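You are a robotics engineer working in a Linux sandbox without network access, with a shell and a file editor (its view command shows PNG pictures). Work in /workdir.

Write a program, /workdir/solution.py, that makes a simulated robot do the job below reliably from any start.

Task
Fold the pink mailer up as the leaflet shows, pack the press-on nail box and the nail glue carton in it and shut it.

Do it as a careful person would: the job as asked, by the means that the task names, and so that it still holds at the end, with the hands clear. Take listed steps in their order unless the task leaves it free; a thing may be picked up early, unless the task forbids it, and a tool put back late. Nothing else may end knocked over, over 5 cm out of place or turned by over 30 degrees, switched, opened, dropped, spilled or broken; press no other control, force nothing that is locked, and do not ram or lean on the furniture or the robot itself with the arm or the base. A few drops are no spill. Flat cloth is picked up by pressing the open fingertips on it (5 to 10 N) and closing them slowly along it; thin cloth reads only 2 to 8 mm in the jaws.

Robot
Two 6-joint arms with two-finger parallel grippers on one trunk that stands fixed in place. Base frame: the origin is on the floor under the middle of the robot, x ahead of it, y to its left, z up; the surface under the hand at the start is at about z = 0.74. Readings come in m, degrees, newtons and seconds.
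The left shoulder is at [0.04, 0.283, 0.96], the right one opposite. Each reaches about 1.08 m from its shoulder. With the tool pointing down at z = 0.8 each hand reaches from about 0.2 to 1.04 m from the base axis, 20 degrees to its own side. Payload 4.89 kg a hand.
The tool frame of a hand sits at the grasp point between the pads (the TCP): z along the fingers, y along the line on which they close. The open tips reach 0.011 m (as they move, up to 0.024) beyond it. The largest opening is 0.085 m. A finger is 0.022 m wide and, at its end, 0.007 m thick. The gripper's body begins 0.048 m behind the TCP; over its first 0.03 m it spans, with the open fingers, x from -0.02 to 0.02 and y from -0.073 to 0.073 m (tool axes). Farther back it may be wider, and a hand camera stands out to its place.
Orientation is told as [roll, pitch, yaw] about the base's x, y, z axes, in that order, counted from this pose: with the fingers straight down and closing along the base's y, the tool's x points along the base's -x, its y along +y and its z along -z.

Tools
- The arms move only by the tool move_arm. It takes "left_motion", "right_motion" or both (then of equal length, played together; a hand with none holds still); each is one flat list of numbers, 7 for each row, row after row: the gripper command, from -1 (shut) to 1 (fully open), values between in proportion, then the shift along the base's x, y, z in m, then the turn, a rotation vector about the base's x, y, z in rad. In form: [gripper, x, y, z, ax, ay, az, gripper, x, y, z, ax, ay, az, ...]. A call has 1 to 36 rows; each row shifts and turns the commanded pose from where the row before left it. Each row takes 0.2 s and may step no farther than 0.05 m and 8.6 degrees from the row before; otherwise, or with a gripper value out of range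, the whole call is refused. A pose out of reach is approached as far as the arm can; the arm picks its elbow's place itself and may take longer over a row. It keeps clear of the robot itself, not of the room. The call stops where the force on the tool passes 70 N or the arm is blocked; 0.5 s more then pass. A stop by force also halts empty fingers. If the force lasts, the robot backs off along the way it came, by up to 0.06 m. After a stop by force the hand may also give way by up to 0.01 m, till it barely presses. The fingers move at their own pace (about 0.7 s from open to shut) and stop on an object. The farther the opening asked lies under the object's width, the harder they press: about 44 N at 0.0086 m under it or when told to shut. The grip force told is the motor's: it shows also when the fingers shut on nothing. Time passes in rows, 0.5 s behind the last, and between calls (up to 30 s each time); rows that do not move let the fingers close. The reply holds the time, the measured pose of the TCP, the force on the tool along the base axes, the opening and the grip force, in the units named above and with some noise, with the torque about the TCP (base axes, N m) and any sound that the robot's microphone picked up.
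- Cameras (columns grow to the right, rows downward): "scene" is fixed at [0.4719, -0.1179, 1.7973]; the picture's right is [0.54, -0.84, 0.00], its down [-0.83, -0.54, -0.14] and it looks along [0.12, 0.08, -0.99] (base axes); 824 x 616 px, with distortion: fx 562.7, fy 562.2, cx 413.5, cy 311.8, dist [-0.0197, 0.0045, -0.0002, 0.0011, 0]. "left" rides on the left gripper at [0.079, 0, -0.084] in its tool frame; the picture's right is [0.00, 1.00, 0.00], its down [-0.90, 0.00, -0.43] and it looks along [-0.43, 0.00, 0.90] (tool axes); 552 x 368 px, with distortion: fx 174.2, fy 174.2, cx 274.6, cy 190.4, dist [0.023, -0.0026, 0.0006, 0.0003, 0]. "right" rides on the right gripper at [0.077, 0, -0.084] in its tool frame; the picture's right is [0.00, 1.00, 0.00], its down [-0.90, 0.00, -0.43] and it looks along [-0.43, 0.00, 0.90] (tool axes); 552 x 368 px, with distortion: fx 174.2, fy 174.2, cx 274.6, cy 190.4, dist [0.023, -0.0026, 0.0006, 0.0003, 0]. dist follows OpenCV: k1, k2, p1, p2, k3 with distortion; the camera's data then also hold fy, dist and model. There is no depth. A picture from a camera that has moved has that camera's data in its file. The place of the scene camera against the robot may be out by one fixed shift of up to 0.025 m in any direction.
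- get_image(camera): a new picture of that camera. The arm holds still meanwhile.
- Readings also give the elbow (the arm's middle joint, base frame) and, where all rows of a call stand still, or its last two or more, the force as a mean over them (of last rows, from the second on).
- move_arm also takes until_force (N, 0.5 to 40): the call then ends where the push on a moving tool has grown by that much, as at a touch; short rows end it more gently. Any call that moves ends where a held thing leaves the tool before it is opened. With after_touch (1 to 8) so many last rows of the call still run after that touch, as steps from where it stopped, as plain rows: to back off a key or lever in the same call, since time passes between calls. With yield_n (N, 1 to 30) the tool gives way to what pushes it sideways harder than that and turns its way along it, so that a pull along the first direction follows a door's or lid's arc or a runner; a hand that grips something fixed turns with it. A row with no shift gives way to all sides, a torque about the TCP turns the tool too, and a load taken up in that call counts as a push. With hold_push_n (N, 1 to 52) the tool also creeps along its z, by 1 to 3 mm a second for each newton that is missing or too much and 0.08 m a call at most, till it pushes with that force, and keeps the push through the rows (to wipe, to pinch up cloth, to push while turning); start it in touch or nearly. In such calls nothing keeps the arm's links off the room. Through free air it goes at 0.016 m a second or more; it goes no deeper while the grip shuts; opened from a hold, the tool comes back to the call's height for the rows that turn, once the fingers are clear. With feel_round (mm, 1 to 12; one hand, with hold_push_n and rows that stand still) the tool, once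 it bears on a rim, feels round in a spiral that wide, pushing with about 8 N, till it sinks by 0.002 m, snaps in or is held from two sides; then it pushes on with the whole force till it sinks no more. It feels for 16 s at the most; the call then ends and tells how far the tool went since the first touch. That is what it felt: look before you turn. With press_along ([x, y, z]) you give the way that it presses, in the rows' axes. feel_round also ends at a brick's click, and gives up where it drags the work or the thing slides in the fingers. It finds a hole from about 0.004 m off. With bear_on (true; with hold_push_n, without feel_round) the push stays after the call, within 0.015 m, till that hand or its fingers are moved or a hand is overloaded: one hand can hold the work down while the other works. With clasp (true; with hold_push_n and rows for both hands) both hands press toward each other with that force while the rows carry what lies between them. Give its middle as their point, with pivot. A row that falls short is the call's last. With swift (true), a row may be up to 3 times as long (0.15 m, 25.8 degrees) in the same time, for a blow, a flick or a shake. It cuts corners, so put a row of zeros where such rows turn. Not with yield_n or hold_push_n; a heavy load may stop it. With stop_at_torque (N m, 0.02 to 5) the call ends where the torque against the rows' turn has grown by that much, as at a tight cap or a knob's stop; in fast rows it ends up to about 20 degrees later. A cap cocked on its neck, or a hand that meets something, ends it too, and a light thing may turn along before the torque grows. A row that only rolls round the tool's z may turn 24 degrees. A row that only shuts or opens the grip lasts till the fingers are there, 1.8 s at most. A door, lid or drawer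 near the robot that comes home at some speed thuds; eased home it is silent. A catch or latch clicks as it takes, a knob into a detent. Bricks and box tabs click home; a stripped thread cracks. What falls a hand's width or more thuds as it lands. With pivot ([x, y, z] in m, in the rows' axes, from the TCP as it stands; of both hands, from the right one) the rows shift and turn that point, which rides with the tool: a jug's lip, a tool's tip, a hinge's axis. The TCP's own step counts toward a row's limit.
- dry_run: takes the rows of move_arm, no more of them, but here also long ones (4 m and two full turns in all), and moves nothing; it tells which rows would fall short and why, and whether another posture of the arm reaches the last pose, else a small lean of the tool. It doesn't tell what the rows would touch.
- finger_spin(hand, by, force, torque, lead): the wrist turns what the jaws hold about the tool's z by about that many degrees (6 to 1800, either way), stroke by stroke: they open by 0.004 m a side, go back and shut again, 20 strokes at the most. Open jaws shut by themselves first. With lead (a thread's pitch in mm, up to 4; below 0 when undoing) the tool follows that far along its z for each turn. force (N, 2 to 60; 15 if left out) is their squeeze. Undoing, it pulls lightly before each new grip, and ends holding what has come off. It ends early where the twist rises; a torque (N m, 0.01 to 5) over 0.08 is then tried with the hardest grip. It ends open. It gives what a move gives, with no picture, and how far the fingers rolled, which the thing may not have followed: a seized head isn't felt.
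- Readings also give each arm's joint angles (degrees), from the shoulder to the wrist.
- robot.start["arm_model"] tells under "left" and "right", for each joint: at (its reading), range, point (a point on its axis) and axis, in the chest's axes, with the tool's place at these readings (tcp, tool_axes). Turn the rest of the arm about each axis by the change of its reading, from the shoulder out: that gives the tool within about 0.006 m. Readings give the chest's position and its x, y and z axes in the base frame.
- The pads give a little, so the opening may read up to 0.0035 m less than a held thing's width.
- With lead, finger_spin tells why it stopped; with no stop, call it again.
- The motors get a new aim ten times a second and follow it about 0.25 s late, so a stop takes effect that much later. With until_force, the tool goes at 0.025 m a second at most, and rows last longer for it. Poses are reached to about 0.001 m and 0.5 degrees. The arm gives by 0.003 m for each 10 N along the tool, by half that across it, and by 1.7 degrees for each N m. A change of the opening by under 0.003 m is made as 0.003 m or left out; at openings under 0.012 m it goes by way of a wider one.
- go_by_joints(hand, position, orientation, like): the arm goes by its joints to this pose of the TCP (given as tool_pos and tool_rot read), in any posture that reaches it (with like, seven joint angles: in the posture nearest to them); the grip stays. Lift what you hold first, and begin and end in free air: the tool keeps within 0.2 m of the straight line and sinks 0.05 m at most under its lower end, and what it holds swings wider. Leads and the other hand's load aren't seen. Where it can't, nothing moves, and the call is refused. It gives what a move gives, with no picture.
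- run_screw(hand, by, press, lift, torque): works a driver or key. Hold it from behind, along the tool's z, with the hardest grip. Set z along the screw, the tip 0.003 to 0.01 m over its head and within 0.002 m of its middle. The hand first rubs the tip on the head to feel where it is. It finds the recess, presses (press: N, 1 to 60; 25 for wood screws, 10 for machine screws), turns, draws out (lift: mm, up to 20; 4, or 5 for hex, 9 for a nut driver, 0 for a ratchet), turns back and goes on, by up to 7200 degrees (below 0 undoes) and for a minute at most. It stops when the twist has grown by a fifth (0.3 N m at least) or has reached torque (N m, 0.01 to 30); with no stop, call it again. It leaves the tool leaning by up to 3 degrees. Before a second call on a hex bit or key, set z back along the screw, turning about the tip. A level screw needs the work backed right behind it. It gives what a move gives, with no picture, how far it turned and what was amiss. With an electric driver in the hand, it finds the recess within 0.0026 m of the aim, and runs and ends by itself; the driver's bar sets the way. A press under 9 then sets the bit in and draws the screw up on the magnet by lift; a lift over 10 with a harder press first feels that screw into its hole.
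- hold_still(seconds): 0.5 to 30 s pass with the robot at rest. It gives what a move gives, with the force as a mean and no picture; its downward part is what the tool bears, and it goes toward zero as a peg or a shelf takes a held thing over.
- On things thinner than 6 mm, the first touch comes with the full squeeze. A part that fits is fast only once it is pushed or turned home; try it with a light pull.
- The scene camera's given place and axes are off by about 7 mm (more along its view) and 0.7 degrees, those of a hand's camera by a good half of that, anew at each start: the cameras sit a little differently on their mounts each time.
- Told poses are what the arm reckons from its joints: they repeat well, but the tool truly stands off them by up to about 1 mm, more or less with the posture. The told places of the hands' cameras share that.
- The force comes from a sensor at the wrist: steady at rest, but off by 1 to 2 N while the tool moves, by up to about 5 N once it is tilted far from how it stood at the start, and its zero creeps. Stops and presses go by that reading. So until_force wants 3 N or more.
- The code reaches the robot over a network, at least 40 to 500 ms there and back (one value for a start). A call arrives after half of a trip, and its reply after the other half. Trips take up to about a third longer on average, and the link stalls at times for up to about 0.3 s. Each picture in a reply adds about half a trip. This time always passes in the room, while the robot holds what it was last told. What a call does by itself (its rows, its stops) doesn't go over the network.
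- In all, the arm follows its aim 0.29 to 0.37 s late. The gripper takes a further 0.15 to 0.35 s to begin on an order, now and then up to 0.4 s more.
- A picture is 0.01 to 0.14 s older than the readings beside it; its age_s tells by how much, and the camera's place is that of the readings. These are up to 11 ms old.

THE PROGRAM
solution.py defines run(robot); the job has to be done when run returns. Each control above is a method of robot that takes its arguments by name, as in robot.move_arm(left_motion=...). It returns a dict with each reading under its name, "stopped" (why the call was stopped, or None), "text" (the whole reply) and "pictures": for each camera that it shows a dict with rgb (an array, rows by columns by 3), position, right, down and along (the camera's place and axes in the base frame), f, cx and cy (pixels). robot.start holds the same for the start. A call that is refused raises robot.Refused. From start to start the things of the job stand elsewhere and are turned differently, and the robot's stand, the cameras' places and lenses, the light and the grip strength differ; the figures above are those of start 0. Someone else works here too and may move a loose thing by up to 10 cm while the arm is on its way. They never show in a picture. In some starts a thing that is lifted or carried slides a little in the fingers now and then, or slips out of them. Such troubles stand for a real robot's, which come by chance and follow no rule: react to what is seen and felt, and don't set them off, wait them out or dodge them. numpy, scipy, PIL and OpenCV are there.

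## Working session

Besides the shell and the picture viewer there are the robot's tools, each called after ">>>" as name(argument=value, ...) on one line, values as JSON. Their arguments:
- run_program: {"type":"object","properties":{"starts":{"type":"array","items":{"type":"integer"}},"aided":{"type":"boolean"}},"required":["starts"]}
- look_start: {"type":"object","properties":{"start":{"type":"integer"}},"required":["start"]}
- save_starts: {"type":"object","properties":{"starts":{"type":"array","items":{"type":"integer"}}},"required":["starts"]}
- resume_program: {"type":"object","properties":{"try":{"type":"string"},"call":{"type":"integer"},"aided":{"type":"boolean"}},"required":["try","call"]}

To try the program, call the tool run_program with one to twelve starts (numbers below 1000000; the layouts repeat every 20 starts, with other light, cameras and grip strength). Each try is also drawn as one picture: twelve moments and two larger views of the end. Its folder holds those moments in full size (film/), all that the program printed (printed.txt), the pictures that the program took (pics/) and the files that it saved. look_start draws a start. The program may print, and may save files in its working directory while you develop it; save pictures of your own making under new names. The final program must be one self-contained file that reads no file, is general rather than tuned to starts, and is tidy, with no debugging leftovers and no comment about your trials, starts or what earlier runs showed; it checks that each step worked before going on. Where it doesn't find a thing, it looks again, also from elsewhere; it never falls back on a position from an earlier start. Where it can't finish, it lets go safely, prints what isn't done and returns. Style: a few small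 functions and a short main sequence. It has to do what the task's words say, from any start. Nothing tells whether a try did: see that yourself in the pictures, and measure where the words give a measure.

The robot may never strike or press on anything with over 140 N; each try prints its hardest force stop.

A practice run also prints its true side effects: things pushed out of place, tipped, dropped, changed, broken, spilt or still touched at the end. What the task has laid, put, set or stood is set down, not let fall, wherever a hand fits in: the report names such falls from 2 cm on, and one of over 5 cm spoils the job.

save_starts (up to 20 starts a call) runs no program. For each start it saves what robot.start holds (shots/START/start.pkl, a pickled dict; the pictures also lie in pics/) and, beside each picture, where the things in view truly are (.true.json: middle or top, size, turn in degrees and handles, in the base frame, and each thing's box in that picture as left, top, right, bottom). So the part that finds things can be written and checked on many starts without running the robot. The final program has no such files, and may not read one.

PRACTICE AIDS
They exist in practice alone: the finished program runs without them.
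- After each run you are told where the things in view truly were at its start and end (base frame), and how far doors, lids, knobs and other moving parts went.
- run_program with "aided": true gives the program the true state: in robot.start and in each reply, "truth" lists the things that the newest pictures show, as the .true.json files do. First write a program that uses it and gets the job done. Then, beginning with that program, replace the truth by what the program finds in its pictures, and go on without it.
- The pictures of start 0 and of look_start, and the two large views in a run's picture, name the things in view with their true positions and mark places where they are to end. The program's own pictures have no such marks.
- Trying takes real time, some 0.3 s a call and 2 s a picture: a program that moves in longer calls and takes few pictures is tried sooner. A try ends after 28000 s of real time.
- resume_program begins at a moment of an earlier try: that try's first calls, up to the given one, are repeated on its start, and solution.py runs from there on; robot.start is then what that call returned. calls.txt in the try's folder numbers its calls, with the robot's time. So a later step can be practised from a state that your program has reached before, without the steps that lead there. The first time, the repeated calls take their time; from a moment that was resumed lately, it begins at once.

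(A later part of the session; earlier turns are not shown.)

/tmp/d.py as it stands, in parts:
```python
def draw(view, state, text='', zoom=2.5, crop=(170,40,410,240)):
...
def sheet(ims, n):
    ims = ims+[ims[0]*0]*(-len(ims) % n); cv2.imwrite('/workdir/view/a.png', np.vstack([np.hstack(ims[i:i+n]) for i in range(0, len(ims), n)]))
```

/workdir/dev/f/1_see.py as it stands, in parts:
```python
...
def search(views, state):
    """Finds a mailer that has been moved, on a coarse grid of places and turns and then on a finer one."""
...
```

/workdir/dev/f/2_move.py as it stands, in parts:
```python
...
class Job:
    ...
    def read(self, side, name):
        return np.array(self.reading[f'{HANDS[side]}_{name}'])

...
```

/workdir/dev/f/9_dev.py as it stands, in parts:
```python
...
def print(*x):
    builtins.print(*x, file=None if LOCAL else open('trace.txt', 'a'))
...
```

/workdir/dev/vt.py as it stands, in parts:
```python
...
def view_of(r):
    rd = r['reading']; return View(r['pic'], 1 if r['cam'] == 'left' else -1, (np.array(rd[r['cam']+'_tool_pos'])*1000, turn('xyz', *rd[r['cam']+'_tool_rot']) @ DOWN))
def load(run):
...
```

```bash
cd /workdir; cat dev/sim.py; cat dev/st.py; cat dev/loc.py
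```

```text
"""Own rough MuJoCo stand-in for the robot and the mailer (development only)."""
import numpy as np, mujoco, cv2, pickle, json
from scipy.spatial import ConvexHull
from scipy.spatial.transform import Rotation as Rot
R0 = np.diag([-1., 1., -1.])
def S(v): return ' '.join(f'{x:.6g}' for x in np.ravel(v))
import os
TH = 1.5; MU = float(os.environ.get('MU', 1.2)); HARD = float(os.environ.get('HARD', 1))
def panels():
    P = {}  # name: parent, pivot(u,v), axis, polygon, width
    P['floor'] = (None, (0, 0), None, [(-54, -93), (54, -93), (54, 93), (-54, 93)], 0)
    P['front wall'] = ('floor', (-54, 0), (0, 1, 0), [(-54, -90), (-112.5, -90), (-112.5, 90), (-54, 90)], 180)
    P['back wall'] = ('floor', (54, 0), (0, -1, 0), [(54, -90), (113, -90), (113, 90), (54, 90)], 180)
    P['lid'] = ('back wall', (113, 0), (0, -1, 0), [(113, -82), (217.6, -82), (217.6, 82), (113, 82)], 164)
    P['tuck flap'] = ('lid', (217.6, 0), (0, -1, 0), [(217.6, -76), (254, -76), (265, -71), (270, -60), (270, 60), (265, 71), (254, 76), (217.6, 76)], 152)
    for n, s in (('left', 1), ('right', -1)):
        ax = (s, 0, 0)
        for e, q in (('front', -1), ('back', 1)):
            P[f'{n} {e} ear'] = (f'{e} wall', (q*84, s*90), ax, [(q*(54+r), s*(90+t)) for t, r in [(0, 3), (45, 3), (48, 6), (48, 41), (22, 55), (0, 57)]], 54)
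        P[f'{n} outer wall'] = ('floor', (0, s*93.2), ax, [(u, s*v) for u, v in [(-55.5, 93.2), (55.5, 93.2), (55.5, 152.4), (-55.5, 152.4)]], 111)
        P[f'{n} wall top'] = (f'{n} outer wall', (0, s*152.4), ax, [(u, s*v) for u, v in [(-52, 152.4), (52, 152.4), (52, 159.1), (-52, 159.1)]], 104)
        P[f'{n} inner wall'] = (f'{n} wall top', (0, s*159.1), ax, [(u, s*v) for u, v in [(-51, 159.1), (51, 159.1), (48.5, 216.5), (-48.5, 216.5)]], 102)
        P[f'{n} lid wing'] = ('lid', (164, s*82), ax, [(u, s*v) for u, v in [(116, 82), (120, 94), (128, 106), (143, 120), (162, 131), (196, 131), (212, 82)]], 96)
    return P
def hand_xml(h, bit):
    ct = f'contype="{bit}" conaffinity="{1|(6^bit)}"'
    def box(p, s, n, rgba='.2 .2 .2 1', extra=''): return f'<geom name="{h}_{n}" type="box" pos="{S(np.array(p)/1e3)}" size="{S(np.array(s)/1e3)}" {ct} rgba="{rgba}" mass="0.01" friction="{MU}" priority="1" {extra}/>'
    def bar(a, b, hx, hy, n):
        a, b = np.array(a, float), np.array(b, float); d = b-a
        return box((0, *(a+b)/2), (hx, hy, np.linalg.norm(d)/2+3), n, extra=f'euler="{-np.arctan2(d[0], d[1])} 0 0"')
    x = f'<body name="{h}" gravcomp="1"><freejoint name="{h}"/><inertial pos="0 0 0" mass="3" diaginertia=".03 .03 .03"/><body name="{h}_base" pos="0 0 -0.0484" gravcomp="1">'
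    x += f'<geom name="{h}_body" type="cylinder" pos="0 0 .006" size=".0375 .056" {ct} rgba=".3 .3 .3 1" mass=".01"/>'
    x += box((0, 0, 70), (24, 30, 9), 'neck')+box((0, 0, 83), (17, 16, 7), 'palm')
    x += box((79, 0, 50), (14, 14, 11), 'cam', '.1 .1 .4 1', 'euler="0 -0.445 0"')+box((52, 0, 44), (20, 4, 4), 'strut')
    for k, q in (('a', '1 0 0 0'), ('b', '0 0 0 1')):
        j = lambda n, e: f'<joint name="{h}_{n}{k}" axis="1 0 0" {e} solimplimit="0.95 0.99 0.001" solreflimit="0.005 1"/>'
        x += f'<body quat="{q}" gravcomp="1"><body pos="0 0.0306 0.0549" gravcomp="1">'+j('driver', 'range="0 0.8" armature="0.005" damping="0.1"')+bar((0, 0), (31.5, -4.5), 9, 6, 'drv'+k)
        x += f'<body name="{h}_coupler{k}" pos="0 0.0315 -0.0045" gravcomp="1">'+j('coupler', 'range="-1.57 0" armature="0.001"')+bar((0, 0), (6, 48), 13.5, 5.5, 'cpl'+k)+'</body></body>'
        x += '<body pos="0 0.0132 0.0609" gravcomp="1">'+j('spring', 'range="-0.297 0.8" armature="0.001" stiffness="0.05" springref="2.62" damping="0.00125"')+bar((0, 0), (37, 44), 19, 5.5, 'knk'+k)
        x += f'<body name="{h}_follower{k}" pos="0 0.055 0.0375" gravcomp="1">'+j('follower', 'range="-0.873 0.873" armature="0.001" pos="0 -0.018 0.0065"')+bar((0, 0), (-14, 12), 13.5, 5, 'fol'+k)
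        x += box((0, -15.7, 29), (7.5, 3, 15.5), 'back'+k)+box((0, -22.2, 32.27), (11, 3.5, 18.75), 'pad'+k, '.6 .6 .6 1')+'</body></body></body>'
    return x+'</body></body>'
class Refused(Exception): pass
class Sim:
    Refused = Refused
    def __init__(s, start=9, keep=0.55, tau=0.22, mu_table=0.4, shift=(0, 0, 0)):
        s.keep, s.tau = keep, tau; s.lag = .16; s.soft = False
        st = pickle.load(open(f'/workdir/shots/{start}/start.pkl', 'rb')); s.model = st['arm_model']; T = {}
        for c in ('scene', 'left', 'right'):
            for t in json.load(open(f'/workdir/shots/{start}/pics/000_{c}.true.json'))['things']: T[t['name']] = t
        s.P = panels(); mesh = ''
        def body(n):
            nonlocal mesh
            par, piv, ax, poly, w = s.P[n]
            v = [((u-piv[0])/1e3, (t-piv[1])/1e3, z*TH/1e3) for u, t in poly for z in (-1, 1)]
            mesh += f'<mesh name="{n}" vertex="{S(v)}"/>'
            if par is None:
                m = T['pink mailer']
                x = f'<body name="{n}" pos="{m["centre"][0]+shift[0]} {m["centre"][1]+shift[1]} 0.7415" euler="0 0 {np.radians(m["yaw"]+90+shift[2])}"><joint type="free" armature="0"/>'
            else:
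                pp = s.P[par][1]
                x = f'<body name="{n}" pos="{(piv[0]-pp[0])/1e3} {(piv[1]-pp[1])/1e3} 0"><joint name="{n}" axis="{S(ax)}" armature="2e-5" damping="{w*2e-5}" range="-3 {1.73 if "top" in n else 2.09 if "inner" in n else 1.9 if "tuck" in n else 3.1}"/>'
            A = np.array(poly, float); rectl = len(poly) == 4 and 'inner' not in n
            shape = f'type="box" pos="{S(np.append(A.mean(0)-piv, 0)/1e3)}" size="{S(np.append(np.ptp(A, axis=0)/2, TH)/1e3)}"' if rectl else f'type="mesh" mesh="{n}"'
            col = '.9 .55 .65 1' if 'ear' not in n and 'wing' not in n else '.95 .75 .5 1'
            x += f'<geom name="{n}" {shape} density="170" rgba="{col}" contype="1" conaffinity="1" friction="{mu_table}"/>'
            return x+''.join(body(c) for c in s.P if s.P[c][0] == n)+'</body>'
        x = body('floor')
        for n, col in (('press-on nail box', '.6 .4 .8 1'), ('nail glue carton', '.1 .4 .2 1')):
            t = T[n]
            x += f'<body name="{n}" pos="{t["centre"][0]} {t["centre"][1]} 0.7485" euler="0 0 {np.radians(t["yaw"])}"><freejoint/><geom name="{n}" type="box" size="{S(np.array(t["size"])/2)}" mass=".03" rgba="{col}" friction="{mu_table}"/></body>'
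        act = ten = ''; eq = ''.join(f'<joint name="lock {n}" active="false" joint1="{n} wall" polycoef="1.545 0 0 0 0" solref="0.008 1"/>' for n in ('front', 'back'))
        for h in ('left', 'right'):
            sg = 1 if h == 'left' else -1
            for k in 'ab': eq += f'<connect anchor="0 0 0" body1="{h}_follower{k}" body2="{h}_coupler{k}" solimp="0.99 0.999 0.001" solref="0.003 1"/>'
            for k in 'ab': eq += f'<joint name="{h}_stiff{k}" joint1="{h}_coupler{k}" solimp="0.99 0.999 0.001" solref="0.003 1"/>'
            eq += f'<joint joint1="{h}_drivera" joint2="{h}_driverb" solimp="0.95 0.99 0.001" solref="0.005 1"/>'
            for q in (-1, 1): eq += f'<connect name="{h}_tab{q}" active="false" anchor="{q*.028} {sg*.0574} 0" body1="{h} inner wall" body2="floor" solref="0.01 1"/>'
            ten += f'<fixed name="{h}"><joint joint="{h}_drivera" coef=".5"/><joint joint="{h}_driverb" coef=".5"/></fixed>'
            act += f'<position name="{h}" tendon="{h}" kp="60" kv="3" forcerange="-5 5"/>'
        xml = f'''<mujoco><compiler angle="radian"/><option timestep="0.001" cone="elliptic" impratio="10" integrator="implicitfast" noslip_iterations="3"/>
        <default><geom solref="0.003 1" solimp="0.98 0.999 0.001"/></default><asset>{mesh}</asset><worldbody>
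        <geom name="table" type="box" pos="0.8 0 0.72" size="0.7 0.7 0.02" rgba=".8 .7 .5 1" friction="{mu_table}"/>{x}{hand_xml('left', 2)}{hand_xml('right', 4)}</worldbody>
        <equality>{eq}</equality><tendon>{ten}</tendon><actuator>{act}</actuator></mujoco>'''
        s.m = m = mujoco.MjModel.from_xml_string(xml); s.d = d = mujoco.MjData(m)
        s.cmd = {}; s.aim = {}; s.g = {}; s.q = {}
        for h in ('left', 'right'):
            p = np.array(st[h+'_tool_pos']); s.cmd[h] = [p, R0.copy()]; s.aim[h] = [p.copy(), R0.copy()]; s.g[h] = 1.
            d.joint(h).qpos = [*(p-R0 @ [0, 0, .09]), 0, 0, 1, 0]
            a = m.joint(h).dofadr[0]; m.dof_damping[a:a+3] = 230; m.dof_damping[a+3:a+6] = 2
            s.q[h] = np.zeros(7)
            for q in (-1, 1): m.eq_data[m.equality(f'{h}_tab{q}').id, 3:6] = [q*.028, (.0862 if h == 'left' else -.0862), .0018]
        s.cr = [n for n in s.P if n != 'floor']; s.jid = np.array([m.joint(n).id for n in s.cr]); s.qa = m.jnt_qposadr[s.jid]
        s.ty = np.array([s.P[n][4] for n in s.cr])/180*tau; s.ty = s.ty*[HARD if 'top' in n else 1 for n in s.cr]; s.top = np.full(len(s.cr), np.radians(7.5)); s.low = 0*s.top
        s.frames = []; s.warned = set(); s.sound = []; s.quiet = False; s.focus = None; s.hits = {}
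        s.crease(); mujoco.mj_forward(m, d); s.start = s.reply(None); s.start['arm_model'] = s.model
    def crease(s):
        q = s.d.qpos[s.qa]; y = np.radians(7.5)
        s.top = np.maximum(s.top, abs(q))
        lo = np.where(q > 1.9*y, s.keep*(q-y), q-1.9*y); hi = np.where(q < -1.9*y, s.keep*(q+y), q+np.where(s.top > 1.9*y, 1.2*y, 1.9*y))
        s.low = rest = np.clip(s.low, np.minimum(lo, hi), hi); far = np.maximum(s.top, 1.9*y)
        s.m.qpos_spring[s.qa] = rest; s.m.jnt_stiffness[s.jid] = s.ty*np.interp(far, [.8, 1.5], [1.35, 1])/(far-(s.top > 1.9*y)*s.keep*(far-y))
    def pose(s, h):
        b = s.d.body(h); R = b.xmat.reshape(3, 3); return b.xpos+R @ [0, 0, .09], R.copy()
    def wrench(s, h):
        p, R = s.pose(h); pa, Ra = s.aim[h]
        f = 2700*((pa-Ra[:, 2]*.02)-(p-R[:, 2]*.02)); z = R[:, 2]*.07
        M = Ra @ R.T; w = .5*np.array([M[2, 1]-M[1, 2], M[0, 2]-M[2, 0], M[1, 0]-M[0, 1]])
        return f, 34*w+np.array([z[1]*f[2]-z[2]*f[1], z[2]*f[0]-z[0]*f[2], z[0]*f[1]-z[1]*f[0]]), R
    def force(s, h):
        return -s.wrench(h)[0]
    def opening(s, h): return float(np.linalg.norm(s.d.geom(h+'_pada').xpos-s.d.geom(h+'_padb').xpos)-.007)
    def advance(s, T, vel, until=None, f0=None, push=None):
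        m, d = s.m, s.d; n = int(round(T/.004))
        dR = {h: Rot.from_rotvec(vel[h][3:]*.004).as_matrix() for h in vel}
        for i in range(n):
            for k, h in enumerate(('left', 'right')):
                if h in vel: s.cmd[h] = [s.cmd[h][0]+vel[h][:3]*.004, dR[h] @ s.cmd[h][1]]
                if push and h in vel: s.cmd[h][0] = s.cmd[h][0]+push[1]*.004*np.clip((push[0]+s.force(h) @ push[1])*.0007, -.03, .03)
                M = s.cmd[h][1] @ s.aim[h][1].T; v = np.r_[s.cmd[h][0]-s.aim[h][0], .5*(M[2, 1]-M[1, 2]), .5*(M[0, 2]-M[2, 0]), .5*(M[1, 0]-M[0, 1])]/s.lag
                if abs(v).max() > 1e-6: s.aim[h] = [s.aim[h][0]+v[:3]*.004, cv2.Rodrigues(v[3:]*.004)[0] @ s.aim[h][1]]
                f, t, R = s.wrench(h); a = m.joint(h).dofadr[0]; z = s.aim[h][1][:, 2]*.09; w = v[3:]
                d.qfrc_applied[a:a+3] = f+230*(v[:3]-np.array([w[1]*z[2]-w[2]*z[1], w[2]*z[0]-w[0]*z[2], w[0]*z[1]-w[1]*z[0]])); d.qfrc_applied[a+3:a+6] = R.T @ (t+2*w)
                half = (s.g[h]+1)/2*42.5; goal = np.arcsin(37/57.5)-np.arcsin((half-5.7)/57.5)+(.02 if s.g[h] <= -1 else 0)
                d.ctrl[k] += np.clip(goal-d.ctrl[k], -.0046, .0046)
            s.crease(); mujoco.mj_step(m, d, 4)
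            if i % 5 == 0:
                s.latch()
                for h in vel:
                    if until and np.any(vel[h]) and np.linalg.norm(s.force(h)-f0[h]) > until: return h
        s.contacts()
    def latch(s):
        for h, sg in (('left', 1), ('right', -1)):
            e = s.m.equality(h+'_tab1').id
            if s.d.eq_active[e]: continue
            a, f = s.d.body(h+' inner wall'), s.d.body('floor')
            p = f.xmat.reshape(3, 3).T @ (a.xpos+a.xmat.reshape(3, 3) @ [0, sg*.0574, 0]-f.xpos)
            if np.linalg.norm(p-[0, sg*.0862, .0018]) < .002:
                s.d.eq_active[e] = s.d.eq_active[s.m.equality(h+'_tab-1').id] = 1; s.d.eq_active[s.m.equality('lock front').id] = s.d.eq_active[s.m.equality('lock back').id] = 1; s.sound.append('click'); print(f'   [sim {s.d.time:.1f}] {h} tabs click')
    def contacts(s):
        f = np.zeros(6)
        for i, c in enumerate(s.d.contact):
            a, b = sorted(s.m.geom(g).name for g in c.geom)
            ha, hb = '_' in a, '_' in b
            if not (ha or hb): continue
            fine = lambda n: '_pad' in n or '_back' in n
            if (ha and hb) or not fine(a if ha else b):
                mujoco.mj_contactForce(s.m, s.d, i, f)
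                if f[0] > .3 and (a, b) not in s.warned:
                    s.warned.add((a, b)); print(f'   [sim {s.d.time:.1f}] contact {a} / {b} {f[0]:.1f} N')
    def fk(s, h, q):
        M = s.model[h]; R = np.eye(3); t = np.zeros(3); pts = []; ax = []
        for p, a, x in zip(M['point'], M['axis'], q):
            p = np.array(p)+[0, 0, .96]; a = np.array(a); pts.append(R @ p+t); ax.append(R @ a)
            if a.any(): Q = Rot.from_rotvec(a*x).as_matrix(); t = R @ (p-Q @ p)+t; R = R @ Q
        return R @ (np.array(M['tcp'])+[0, 0, .96])+t, R @ np.array(M['tool_axes']).T, np.array(pts), np.array(ax)
    def ik(s, h):
        p, R = s.cmd[h]; q = s.q[h]; M = s.model[h]
        for _ in range(12):
            P, Q, pts, ax = s.fk(h, q); e = np.r_[p-P, .2*Rot.from_matrix(R @ Q.T).as_rotvec()]
            if np.linalg.norm(e) < 2e-4: break
            J = np.vstack([np.cross(ax, P-pts).T, .2*ax.T]); q = q+J.T @ np.linalg.solve(J @ J.T+1e-5*np.eye(6), e)
            q = np.radians(np.clip(np.degrees(q)+M['at'], *np.array(M['range']).T)-M['at'])
        s.q[h] = q; deg = np.degrees(q)+M['at']
        if np.linalg.norm(e) > 2e-3: s.warn(f'{h} out of reach {deg.round()}', (h, 'reach'))
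        if abs(deg[5]) < 15 or abs(deg[5]) > 165: s.warn(f'{h} wrist near singular {deg.round()}', (h, 'sing'))
        n = ax[1]*np.sign(ax[1] @ (pts[4]-pts[5])); w1 = pts[5]+n*.127; el = pts[3]
        return [(el, el-n*.13, .06), (el, w1, .045), (w1+n*.05, w1-n*.05, .042), (pts[5]+(pts[5]-pts[6])*.55, pts[5], .042), (w1, pts[5], .04), (pts[5], pts[6], .04), (pts[6]-Q[:, 2]*.03, P-Q[:, 2]*.17, .04)]
    def warn(s, text, key):
        if key not in s.warned: s.warned.add(key); print(f'   [sim {s.d.time:.1f}] {text}')
    def arms(s):
        s.caps = {h: s.ik(h) for h in ('left', 'right')}; t = np.linspace(0, 1, 12)[:, None]
        pts = {h: (np.vstack([a+t*(b-a) for a, b, r in c]), np.repeat([r for a, b, r in c], 12)) for h, c in s.caps.items()}
        (A, ra), (B, rb) = pts['left'], pts['right']; D = np.linalg.norm(A[:, None]-B, axis=2)-ra[:, None]-rb
        if D.min() < .02: i, j = np.unravel_index(D.argmin(), D.shape); s.warn(f'arms {D.min()*1e3:.0f} mm apart, links {i//12},{j//12}', ('arms', D.min() < 0))
        for h, (A, r) in pts.items():
            if (A[:, 2]-r).min() < .76: s.warn(f'{h} arm {((A[:, 2]-r).min()-.74)*1e3:.0f} mm over table', (h, 'low'))
            if (A[:, 0]-r)[A[:, 2] < .86].min(initial=1) < .15: s.warn(f'{h} arm near trunk', (h, 'trunk'))
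    def move_arm(s, left_motion=None, right_motion=None, until_force=None, **kw):
        M = {h: np.reshape(v, (-1, 7)) for h, v in (('left', left_motion), ('right', right_motion)) if v is not None}
        stop = None; f0 = {h: s.force(h) for h in M}
        for i in range(len(next(iter(M.values())))):
            T = .2
            for h in M:
                r = M[h][i]; assert np.linalg.norm(r[1:4]) <= .05001 and np.degrees(np.linalg.norm(r[4:])) <= (24 if np.allclose(np.cross(r[4:], s.cmd[h][1][:, 2]), 0, atol=2e-3) else 8.6) and abs(r[0]) <= 1, r
                if until_force: T = max(T, np.ceil(np.linalg.norm(r[1:4])/.025/.004)*.004)
                if abs(r[0]-s.g[h]) > 1e-6 and not r[1:].any(): T = max(T, np.ceil((.3+abs(r[0]-s.g[h])*.35)/.004)*.004)
                s.g[h] = r[0]
                for k in 'ab': s.d.eq_active[s.m.equality(h+'_stiff'+k).id] = abs(r[0]) > .95 and not s.soft
            hit = s.advance(T, {h: M[h][i, 1:]/T for h in M}, until_force or 70, f0, (kw['hold_push_n'], np.array(kw['press_along'])) if 'hold_push_n' in kw else None)
            s.arms()
            if hit:
                stop = f'stopped in row {i+1} ({hit} hand): the force on the tool '+('changed by as much as was asked' if until_force else 'passed its limit')
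                s.cmd[hit][0] = s.aim[hit][0] = s.aim[hit][0]+.7*(s.pose(hit)[0]-s.aim[hit][0]); break
        s.advance(.7, {}); return s.reply(stop)
    def hold_still(s, seconds): s.advance(min(seconds, 1), {}); return s.reply(None)
    def get_image(s, camera):
        r = s.reply(None); p, R = s.pose(camera); C = np.array([[0, 1, 0], [-.902, 0, -.431], [-.431, 0, .902]]) @ R.T; c = p+R @ [.079, 0, -.084]
        W, H, f = 552, 368, 174.2; img = np.full((H, W, 3), (185, 148, 100), np.float32); Z = np.zeros((H, W))
        for g, (V, col) in enumerate(s.solids(False), 1):
            n = s.m.geom(g).name; Q = (V-c) @ C.T
            if Q[:, 2].min() < .012 or n in (camera+'_cam', camera+'_strut'): continue
            col = (40, 38, 36) if '_' in n else (25, 55, 40) if 'glue' in n else (180, 140, 190) if 'nail' in n else (200, 128, 138)
            hull = ConvexHull(Q); P = Q[:, :2]/Q[:, 2:]*f+[274.6, 190.4]
            for tri, eq in zip(hull.simplices, hull.equations):
                if eq[3] < 1e-6: continue
                lo = np.maximum(np.floor(P[tri].min(0)).astype(int), 0); hi = np.minimum(np.ceil(P[tri].max(0)).astype(int)+1, (W, H))
                if (hi <= lo).any(): continue
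                X, Y = np.meshgrid(np.arange(lo[0], hi[0]), np.arange(lo[1], hi[1])); T = P[tri]
                e = np.array([(T[(i+1) % 3, 0]-T[i, 0])*(Y-T[i, 1])-(T[(i+1) % 3, 1]-T[i, 1])*(X-T[i, 0]) for i in range(3)])
                z = -(eq[0]*(X-274.6)/f+eq[1]*(Y-190.4)/f+eq[2])/eq[3]; sl = np.s_[lo[1]:hi[1], lo[0]:hi[0]]; ok = ((e >= 0).all(0) | (e <= 0).all(0)) & (z > Z[sl])
                side = 'nail' in n and abs((eq[:3] @ C)[2]) < .5
                Z[sl][ok] = z[ok]; img[sl][ok] = np.array((90, 60, 45) if side else col)*(.7+.3*abs((eq[:3] @ C)[2]))
        img = np.uint8(np.clip(cv2.GaussianBlur(img, (0, 0), .7)+np.random.randn(H, W, 3)*2, 0, 255)); s.last = img
        r['pictures'] = {camera: dict(rgb=img, position=c+C.T @ [.002, -.002, .006], right=C[0], down=C[1], along=C[2], f=f, fy=f, cx=274.6, cy=190.4, dist=[0]*5)}; return r
    def truth(s):
        out = []
        for n in list(s.P)+['press-on nail box', 'nail glue carton']:
            b = s.d.body(n); R = b.xmat.reshape(3, 3); t = {'name': 'pink mailer' if n == 'floor' else ('pink mailer '+n if n in s.P else n), 'centre': b.xpos.round(4).tolist()}
            t['yaw'] = round(float(np.degrees(np.arctan2(R[1, 0], R[0, 0])))-(90 if n == 'floor' else 0), 1); t['tilt'] = round(float(np.degrees(np.arccos(min(1, R[2, 2])))))
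            if n in s.cr: t['now'] = round(float(np.degrees(s.d.joint(n).qpos[0])), 1); t['handles'] = [t['centre']]
            out.append(t)
        return out
    def reply(s, stop):
        r = {'stopped': stop, 'time': round(s.d.time, 1), 'truth': s.truth(), 'text': ' '.join(s.sound), 'pictures': {}}; s.sound = []
        for h in ('left', 'right'):
            p, R = s.pose(h)
            r.update({h+'_tool_pos': p.round(4).tolist(), h+'_tool_rot': Rot.from_matrix(R @ R0).as_euler('xyz', degrees=True).round(1).tolist(), h+'_wrist_force': s.force(h).round(1).tolist(), h+'_torque': [0, 0, 0],
                      h+'_opening': round(max(0, s.opening(h)), 4), h+'_grasp_force': round(abs(float(s.d.actuator(h).force[0]))*9, 1), h+'_joint angles': (np.degrees(s.q[h])+s.model[h]['at']).round(1).tolist()})
        return r
    def solids(s, arms):
        m, d = s.m, s.d; a = np.linspace(0, 2*np.pi, 12, endpoint=False)
        for g in range(1, m.ngeom):
            z = m.geom_size[g]
            if m.geom_type[g] == 6: V = np.array([(i, j, k) for i in (-1, 1) for j in (-1, 1) for k in (-1, 1)])*z
            elif m.geom_type[g] == 5: V = np.array([(z[0]*np.cos(t), z[0]*np.sin(t), k*z[1]) for t in a for k in (-1, 1)])
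            else: i = m.geom_dataid[g]; V = m.mesh_vert[m.mesh_vertadr[i]:][:m.mesh_vertnum[i]]
            c = m.geom_rgba[g, :3].copy()
            if m.geom(g).name.startswith('right_'): c = c+[.0, .15, .25]
            yield V @ d.geom_xmat[g].reshape(3, 3).T+d.geom_xpos[g], c
        if arms:
            for caps in s.caps.values():
                for p, q, r in caps:
                    w = (q-p)/np.linalg.norm(q-p); e = np.cross(w, [.3, .5, .81]); e /= np.linalg.norm(e); f = np.cross(w, e)
                    yield np.array([x+r*(e*np.cos(t)+f*np.sin(t)) for t in a for x in (p, q)]), np.array([.75, .8, .85])
    def render(s, az, el, span=.42, size=(330, 270), at=None, arms=False):
        f = s.d.body('floor'); at = f.xpos+f.xmat.reshape(3, 3) @ (np.array(at if at is not None else (0, 0, 70))/1e3)
        az = np.radians(az)+np.arctan2(f.xmat[3], f.xmat[0]); el = np.radians(el)
        fw = np.array([np.cos(az)*np.cos(el), np.sin(az)*np.cos(el), -np.sin(el)]); rt = np.array([np.sin(az), -np.cos(az), 0]); dn = np.cross(fw, rt)
        W, H = size; img = np.full((H, W, 3), (215, 205, 180), np.uint8); Z = np.full((H, W), 9.); ID = np.zeros((H, W), int); C = np.array([rt, dn, fw])
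        for k, (V, col) in enumerate(s.solids(arms)):
            Q = (V-at) @ C.T; Q[:, :2] = Q[:, :2]*W/span+[W/2, H/2]; hull = ConvexHull((V-at) @ C.T)
            for tri, eq in zip(hull.simplices, hull.equations):
                if eq[2] > -1e-4: continue
                lo = np.maximum(np.floor(Q[tri, :2].min(0)).astype(int), 0); hi = np.minimum(np.ceil(Q[tri, :2].max(0)).astype(int)+1, (W, H))
                if (hi <= lo).any(): continue
                mk = np.zeros((hi[1]-lo[1], hi[0]-lo[0]), np.uint8); cv2.fillConvexPoly(mk, np.round((Q[tri, :2]-lo)*16).astype(np.int32), 1, shift=4)
                X, Y = np.meshgrid((np.arange(lo[0], hi[0])-W/2)*span/W, (np.arange(lo[1], hi[1])-H/2)*span/W)
                z = np.clip(-(eq[3]+eq[0]*X+eq[1]*Y)/eq[2], Q[tri, 2].min(), Q[tri, 2].max()); sl = np.s_[lo[1]:hi[1], lo[0]:hi[0]]; ok = (mk > 0) & (z < Z[sl])
                Z[sl][ok] = z[ok]; ID[sl][ok] = k+1; img[sl][ok] = np.clip(255*col*(.6+.45*abs(eq[:3] @ [.35, .6, .72])), 0, 255)
        e = (ID != np.roll(ID, 1, 0)) | (ID != np.roll(ID, 1, 1)); img[e] = img[e]//2
        return img
    def shot(s, tag, views=((20, 30), (-90, 0)), **kw):
        for az, el in views:
            im = s.render(az, el, **kw); cv2.putText(im, str(tag), (4, 14), 0, .5, (0, 0, 0), 1); s.frames.append(im)
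    def sheet(s, n=4, path='/workdir/view/s.png'):
        F = s.frames+[np.zeros_like(s.frames[0])]*(-len(s.frames) % n)
        cv2.imwrite(path, np.vstack([np.hstack(F[i:i+n]) for i in range(0, len(F), n)])[..., ::-1])
    def save(s, path):
        pickle.dump((s.d.qpos.copy(), s.d.ctrl.copy(), s.d.eq_active.copy(), s.top, s.low, s.cmd, s.aim, s.g, s.q, s.d.time), open(path, 'wb'))
    def load(s, path):
        s.d.qpos[:], s.d.ctrl[:], s.d.eq_active[:], s.top, s.low, s.cmd, s.aim, s.g, s.q, s.d.time = pickle.load(open(path, 'rb'))
        s.crease(); mujoco.mj_forward(s.m, s.d); s.advance(.1, {}); s.arms(); s.start = s.reply(None); s.start['arm_model'] = s.model
import sys,time,os
from sim import Sim
os.environ['NOSAVE']=os.environ.get('NOSAVE','1')
exec(open('../solution.py').read())
r=Sim(int(os.environ.get('START',18))); r.load('/tmp/%s.pkl'%sys.argv[1]); job=Job(r); vars(job).update(pickle.load(open('/tmp/%s.job'%sys.argv[1],'rb')))
def shots(tag, views=((20,30),(-90,0)), **k): r.shot(tag, views, **k); print(tag, *[f"{short(NAMES[t['name'][12:]])}{t['now']:.0f}" for t in r.truth() if abs(t.get('now',0))>3])
try: exec(sys.argv[2])
finally:
    if r.frames: r.sheet(4 if len(r.frames)<17 else 6)
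import sys,time
from sim import Sim
exec(open('../solution.py').read())
r=Sim(int(sys.argv[1])); t=time.time(); run(r); print(time.time()-t); r.shot('end'); r.sheet(2)
```

```bash
cd /workdir; awk '/^fold_wing-1/{f=1} f' runs/032_start13/trace.txt | head -22 | cut -c1-150; echo; awk '/^fold_wing-1/{f=1} f' runs/032_start12/trace.txt | head -22 | cut -c1-150; echo; awk '/^shut\. c/{f=1} f' runs/032_start2/trace.txt | head -7 | cut -c1-150; awk '/^shut\. c/{f=1} f' runs/032_start14/trace.txt | head -7 | cut -c1-150;  awk '/^shut\. c/{f=1} f' runs/032_start3/trace.txt | head -7 | cut -c1-150; ls runs/032_start13/*shut*; cat dev/draw.py dev/show.py; sed -n 1,25p dev/vt.py
```

```text
fold_wing-1 c285 p46 t575 497,1,3 q0.95 [-0.2 +1.0 -0.2] rW89
286 shut:894 t580.8 | F[0,0,1] o84.7 g0 | F[-2,0,-1] o84.7 g0
287 pin:438 t582.4 | F[0,0,1] o84.7 g0 | F[-2,1,-2] o84.7 g0
288 pin:445 t584.1 | F[0,0,1] o84.7 g0 | F[-9,0,22] o85.7 g2
289 fold_tuck:867 t588.6 | F[1,-1,0] o2.9 g40 | F[-7,0,23] o85.7 g2
290 fold_tuck:868 t594.1 | F[0,1,11] o2.9 g39 | F[-5,0,21] o85.7 g2
291 fold_tuck:869 t597.6 | F[0,2,5] o2.9 g40 | F[-6,1,23] o85.2 g2
292 fold_tuck:870 t600.6 | F[0,2,2] o25.9 g0 | F[-5,0,22] o85.2 g2
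293 views_from:391 t603.1 | F[0,0,0] o84.7 g0 | F[-5,0,22] o85.2 g2
shut. c294 p47 t603 497,0,3 q0.88 [+0.1 -0.6 -0.2] L4 tuck56
295 close_lid:883 t606.1 | F[0,-2,-1] o52.1 g0 | F[-5,0,22] o85.2 g2
296 close_lid:885 t610.8 | F[-2,2,7] o34.8 g1 | F[-4,0,21] o85.2 g2
297 close_lid:886 t614.4 | F[3,1,10] o53.5 g7 | F[-4,0,19] o85.2 g2
298 close_lid:887 t617.3 | F[3,4,18] o85.7 g0 | F[-2,0,17] o85.2 g2
299 close_lid:888 t619.5 | F[0,-1,0] o85.2 g0 | F[-2,0,17] o85.2 g2
300 shut:902 t622.6 | F[0,-1,0] o85.2 g0 | F[-1,-1,-1] o84.7 g0
301 views_from:391 t625.8 | F[0,0,1] o85.2 g0 | F[0,0,0] o84.7 g0
shut c303 p49 t626 482,5,11 q0.94 [+0.2 +0.6 +0.5] L49 tuck43
304 take_front:509 t630.9 | F[0,0,1] o85.2 g0 | F[2,0,5] o31.7 g29 stops so far: 1, the hardest at 70 N stopped in row 13 (right hand): the force on t
 STOP 304 take_front:509 stopped in row 13 (right hand): the force on the tool passed its limit at 70 N (the readin
centre: stopped in row 13 (right hand): the force on the tool passed its limit at 70 N (the readings are from after the stop); the commanded pose is n
305 back_off:928 t633.9 | F[0,0,1] o85.2 g0 | F[0,0,-1] o52.1 g0 stops so far: 1, the hardest at 70 N

fold_wing-1 c261 p45 t554 504,82,-2 q0.94 [+0.7 +1.5 +0.3] rW90
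262 shut:894 t560.2 | F[0,0,0] o84.7 g0 | F[1,1,0] o85.1 g0
263 pin:438 t561.9 | F[0,0,0] o84.7 g0 | F[0,1,0] o85.1 g0
264 pin:445 t563.8 | F[0,0,1] o84.7 g0 | F[1,0,21] o85.1 g0
265 fold_tuck:867 t568.4 | F[0,-1,1] o2.9 g39 | F[1,0,21] o85.1 g0
266 fold_tuck:868 t574.0 | F[-2,-3,3] o3.3 g38 | F[2,0,21] o85.1 g0
267 fold_tuck:869 t577.7 | F[0,0,4] o2.9 g38 | F[1,2,20] o85.6 g0
268 fold_tuck:870 t580.6 | F[0,-1,-1] o26.0 g0 | F[1,1,20] o85.1 g0
269 views_from:391 t583.2 | F[0,0,0] o84.7 g0 | F[1,1,20] o85.1 g0
shut. c270 p46 t583 503,81,-1 q0.92 [-0.1 +0.4 -0.4] B90 L3 tuck58
271 close_lid:883 t586.6 | F[0,0,0] o51.9 g0 | F[0,0,21] o85.1 g1
272 close_lid:885 t592.2 | F[-4,-1,2] o34.1 g1 | F[1,0,20] o85.1 g1
273 close_lid:886 t595.2 | F[1,-1,3] o48.4 g0 | F[1,0,21] o85.1 g0
274 close_lid:887 t598.3 | F[1,2,8] o85.6 g1 | F[1,1,21] o85.1 g0
275 close_lid:888 t600.8 | F[0,0,0] o85.1 g0 | F[1,1,21] o85.1 g0
276 shut:902 t604.0 | F[0,0,0] o85.1 g0 | F[0,0,-1] o85.1 g0
277 views_from:391 t607.3 | F[0,0,0] o85.1 g0 | F[-1,0,0] o85.1 g0
shut c279 p48 t607 503,81,-1 q0.94 [+0.3 +0.4 -0.4] L96/91 tuck81
The mailer is folded, packed and shut.

shut. c317 p48 t652 492,-2,-1 q0.91 [-0.4 -1.4 +0.3] B89 L5 tuck56 lT83/94 lI98/87
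318 close_lid:883 t656.0 | F[-1,-1,22] o85.3 g2 | F[1,-1,1] o52.4 g0
319 close_lid:885 t660.9 | F[-1,-2,21] o85.6 g1 | F[-4,2,4] o36.3 g1
320 close_lid:886 t663.9 | F[-1,-2,22] o85.6 g2 | F[1,-2,3] o48.7 g0
321 close_lid:887 t667.0 | F[-1,-2,22] o85.6 g2 | F[1,0,8] o85.6 g1
322 close_lid:888 t669.2 | F[-1,-1,21] o85.6 g1 | F[1,-1,1] o85.3 g0
323 shut:902 t672.4 | F[0,0,0] o85.3 g0 | F[0,-1,1] o85.3 g0
shut. c284 p51 t633 507,72,-2 q0.91 [-0.4 -0.8 -0.7] L4 tuck57
285 close_lid:883 t636.3 | F[-2,-4,0] o52.5 g0 | F[-4,1,26] o85.3 g0
286 close_lid:885 t641.8 | F[0,2,4] o34.3 g1 | F[-3,1,26] o85.3 g0
287 close_lid:886 t644.8 | F[1,-1,3] o48.9 g0 | F[-3,1,26] o85.3 g0
288 close_lid:887 t647.8 | F[4,0,12] o86.1 g2 | F[-3,1,26] o85.3 g0
289 close_lid:888 t650.0 | F[0,-1,0] o85.3 g0 | F[-3,2,26] o85.3 g0
290 shut:902 t653.2 | F[1,-1,0] o85.3 g0 | F[-2,1,2] o85.3 g0
shut. c299 p47 t604 507,-21,-2 q0.89 [-0.8 +0.9 +0.4] L2 tuck57 lT83/93 lI98/88
300 close_lid:883 t608.6 | F[-3,2,32] o85.5 g0 | F[0,1,-2] o52.1 g0
301 close_lid:885 t614.0 | F[-3,2,31] o85.5 g0 | F[-3,-3,4] o35.7 g4
302 close_lid:886 t616.9 | F[-3,1,32] o85.1 g0 | F[0,0,3] o48.3 g1
303 close_lid:887 t619.9 | F[-3,1,31] o85.1 g0 | F[1,1,8] o85.5 g0
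304 close_lid:888 t622.9 | F[-3,1,31] o85.5 g0 | F[-1,-1,0] o85.1 g0
305 shut:902 t626.1 | F[-1,0,1] o85.1 g0 | F[0,-1,0] o85.1 g0
runs/032_start13/log047_shut_left.pkl
runs/032_start13/log048_shut_left.pkl
runs/032_start13/log049_shut_right.pkl
runs/032_start13/log056_shut_left.pkl
runs/032_start13/log057_shut_left.pkl
runs/032_start13/log058_shut_left.pkl
runs/032_start13/log059_shut_right.pkl
runs/032_start13/log060_shut_left.pkl
runs/032_start13/log061_shut_left.pkl
runs/032_start13/log062_shut_left.pkl
runs/032_start13/log063_shut_right.pkl
runs/032_start13/log064_shut_left.pkl
runs/032_start13/log065_shut_left.pkl
runs/032_start13/log066_shut_left.pkl
runs/032_start13/log067_shut_right.pkl
runs/032_start13/log068_shut_left.pkl
runs/032_start13/log069_shut_left.pkl
runs/032_start13/log070_shut_right.pkl
runs/032_start13/log071_shut_left.pkl
def draw(view, state, text='', zoom=2.5, crop=(170,40,410,240)):
    im = np.clip(np.exp(view.logs.transpose(1,2,0))*1.1, 0, 255).astype(np.uint8)[..., ::-1].copy()
    im = cv2.resize(im, None, fx=zoom, fy=zoom, interpolation=cv2.INTER_CUBIC); placed = frames(state); Z = lambda p: np.int32(((p+.5)*zoom-.5)*8)
    if text != 'raw':
        for p in np.split(view.on_faces(state, placed, OUTLINES), np.cumsum([len(o) for o in OUTLINES.values()])[:-1]): cv2.polylines(im, [Z(p)], True, (255, 255, 0), 1, cv2.LINE_AA, 3)
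        ch, nm, at, found = view.edges(state, 3)
        for p, f in zip(at, found): cv2.circle(im, tuple(Z(p)), 10, (0, 255, 0) if f else (0, 0, 255), -1, cv2.LINE_AA, 3)
    if crop: im = im[int(crop[1]*zoom):int(crop[3]*zoom), int(crop[0]*zoom):int(crop[2]*zoom)].copy()
    cv2.putText(im, text, (4, 14), 0, .5, (0, 255, 255), 1); return im
def sheet(ims, n):
    ims = ims+[ims[0]*0]*(-len(ims) % n); cv2.imwrite('/workdir/view/a.png', np.vstack([np.hstack(ims[i:i+n]) for i in range(0, len(ims), n)]))
import sys, pickle, glob, numpy as np, cv2
ims=[]
for f in sys.argv[2:]:
    for g in sorted(glob.glob(f)):
        im = pickle.load(open(g,'rb'))['pic']['rgb'][..., ::-1].copy() if g.endswith('pkl') else cv2.resize(cv2.imread(g),(552,368))
        cv2.putText(im, g.split('/',1)[1][-40:], (4,14), 0, .45, (0,255,255), 1); ims.append(im)
n=int(sys.argv[1]); ims+= [ims[0]*0]*(-len(ims)%n)
cv2.imwrite('view/a.png', np.vstack([np.hstack(ims[i:i+n]) for i in range(0,len(ims),n)]))
import pickle, glob, time, sys, os
os.chdir('/workdir/dev')
for f_ in sorted(glob.glob('f/[0-9]_*.py')): exec(open(f_).read())
exec(open('draw.py').read())
def view_of(r):
    rd = r['reading']; return View(r['pic'], 1 if r['cam'] == 'left' else -1, (np.array(rd[r['cam']+'_tool_pos'])*1000, turn('xyz', *rd[r['cam']+'_tool_rot']) @ DOWN))
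def load(run):
    looks = []
    for f in sorted(glob.glob(f'/workdir/runs/{run}/log*.pkl')):
        r = pickle.load(open(f, 'rb')); rd = r['reading']
        if r['cam'] == 'scene': continue
        if not (looks and looks[-1]['tag'] == r['tag'] and looks[-1]['time'] == rd['time']):
            looks.append(dict(tag=r['tag'], time=rd['time'], views=[], truth={}, things={}, n=f.split('log')[1].split('_')[0], state=r.get('state')))
            if 'angle' in r: looks[-1]['expected'] = dict(r['angle'], x=r['origin'][0], y=r['origin'][1], yaw=np.degrees(np.arctan2(r['axes'][1, 0], r['axes'][0, 0])), tilt=0)
        L = looks[-1]; L['views'].append(view_of(r))
        for t in r['truth'] or []:
            n = t['name'].replace('pink mailer ', ''); L['things'][n] = t
            if n == 'pink mailer': L['truth'].update(x=t['centre'][0]*1000, y=t['centre'][1]*1000, yaw=t['yaw']+90, tilt=t['tilt'])
            if n in NAMES: L['truth'][NAMES[n]] = t['now']
    return looks
```

```bash
cd /workdir/dev; cat > /tmp/a.py <<'E'
exec(open('vt.py').read())
ims=[]
for run,n in (('032_start13',47),('032_start13',48),('032_start13',49),('032_start13',62),('032_start13',63),('032_start12',46)):
    f=glob.glob(f'/workdir/runs/{run}/log{n:03d}_*.pkl')[0]; r=pickle.load(open(f,'rb'))
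    print(n, r['cam'], {t['name'][12:]:t['now'] for t in r['truth'] if 'now' in t and re.search('wing|lid|tuck|front wall|inner|top', t['name'])}, [(t['name'],t['centre'],t['tilt']) for t in r['truth'] if 'nail' in t['name']])
    ims.append(draw(view_of(r), r['state'], 'raw', 2.2, (160,20,400,220)))
sheet(ims,3)
E
python3 /tmp/a.py
```

```text
47 left {'right wall top': 82.1, 'right inner wall': 97.1, 'right lid wing': 91.1, 'lid': 2.6, 'front wall': 89.4, 'tuck flap': 55.1, 'left lid wing': 90.7, 'left wall top': 84.3} [('press-on nail box', [0.492, 0.021, 0.751], 0), ('nail glue carton', [0.505, -0.051, 0.751], 0)]
48 left {'tuck flap': 45.3, 'left lid wing': 90.2, 'right lid wing': 91.1, 'left wall top': 84.3, 'lid': 48.1, 'right wall top': 82.2, 'left inner wall': 95.0, 'right inner wall': 97.1} [('press-on nail box', [0.455, 0.029, 0.751], 0), ('nail glue carton', [0.494, -0.044, 0.751], 0)]
49 right {'tuck flap': 45.3, 'left lid wing': 90.2, 'right lid wing': 91.1, 'left wall top': 84.3, 'lid': 48.1, 'right wall top': 82.2, 'left inner wall': 95.0, 'right inner wall': 97.1} [('press-on nail box', [0.455, 0.029, 0.751], 0), ('nail glue carton', [0.494, -0.044, 0.751], 0)]
62 left {'left wall top': 84.3, 'right wall top': 82.4, 'left lid wing': 89.0, 'left inner wall': 95.0, 'lid': 91.3, 'right lid wing': 90.7, 'right inner wall': 96.9, 'front wall': 89.2} [('press-on nail box', [0.569, 0.152, 0.751], 0), ('nail glue carton', [0.596, 0.069, 0.751], 0)]
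63 right {'left wall top': 84.3, 'right wall top': 82.4, 'left lid wing': 89.0, 'left inner wall': 95.0, 'lid': 91.3, 'right lid wing': 90.7, 'right inner wall': 96.9, 'front wall': 89.2} [('press-on nail box', [0.569, 0.152, 0.751], 0), ('nail glue carton', [0.596, 0.069, 0.751], 0)]
46 left {'right wall top': 81.8, 'right inner wall': 97.4, 'right lid wing': 91.4, 'lid': 2.5, 'front wall': 89.4, 'tuck flap': 56.3, 'left lid wing': 91.4, 'left wall top': 84.1} [('press-on nail box', [0.499, 0.1, 0.751], 0), ('nail glue carton', [0.505, 0.03, 0.751], 0)]
```

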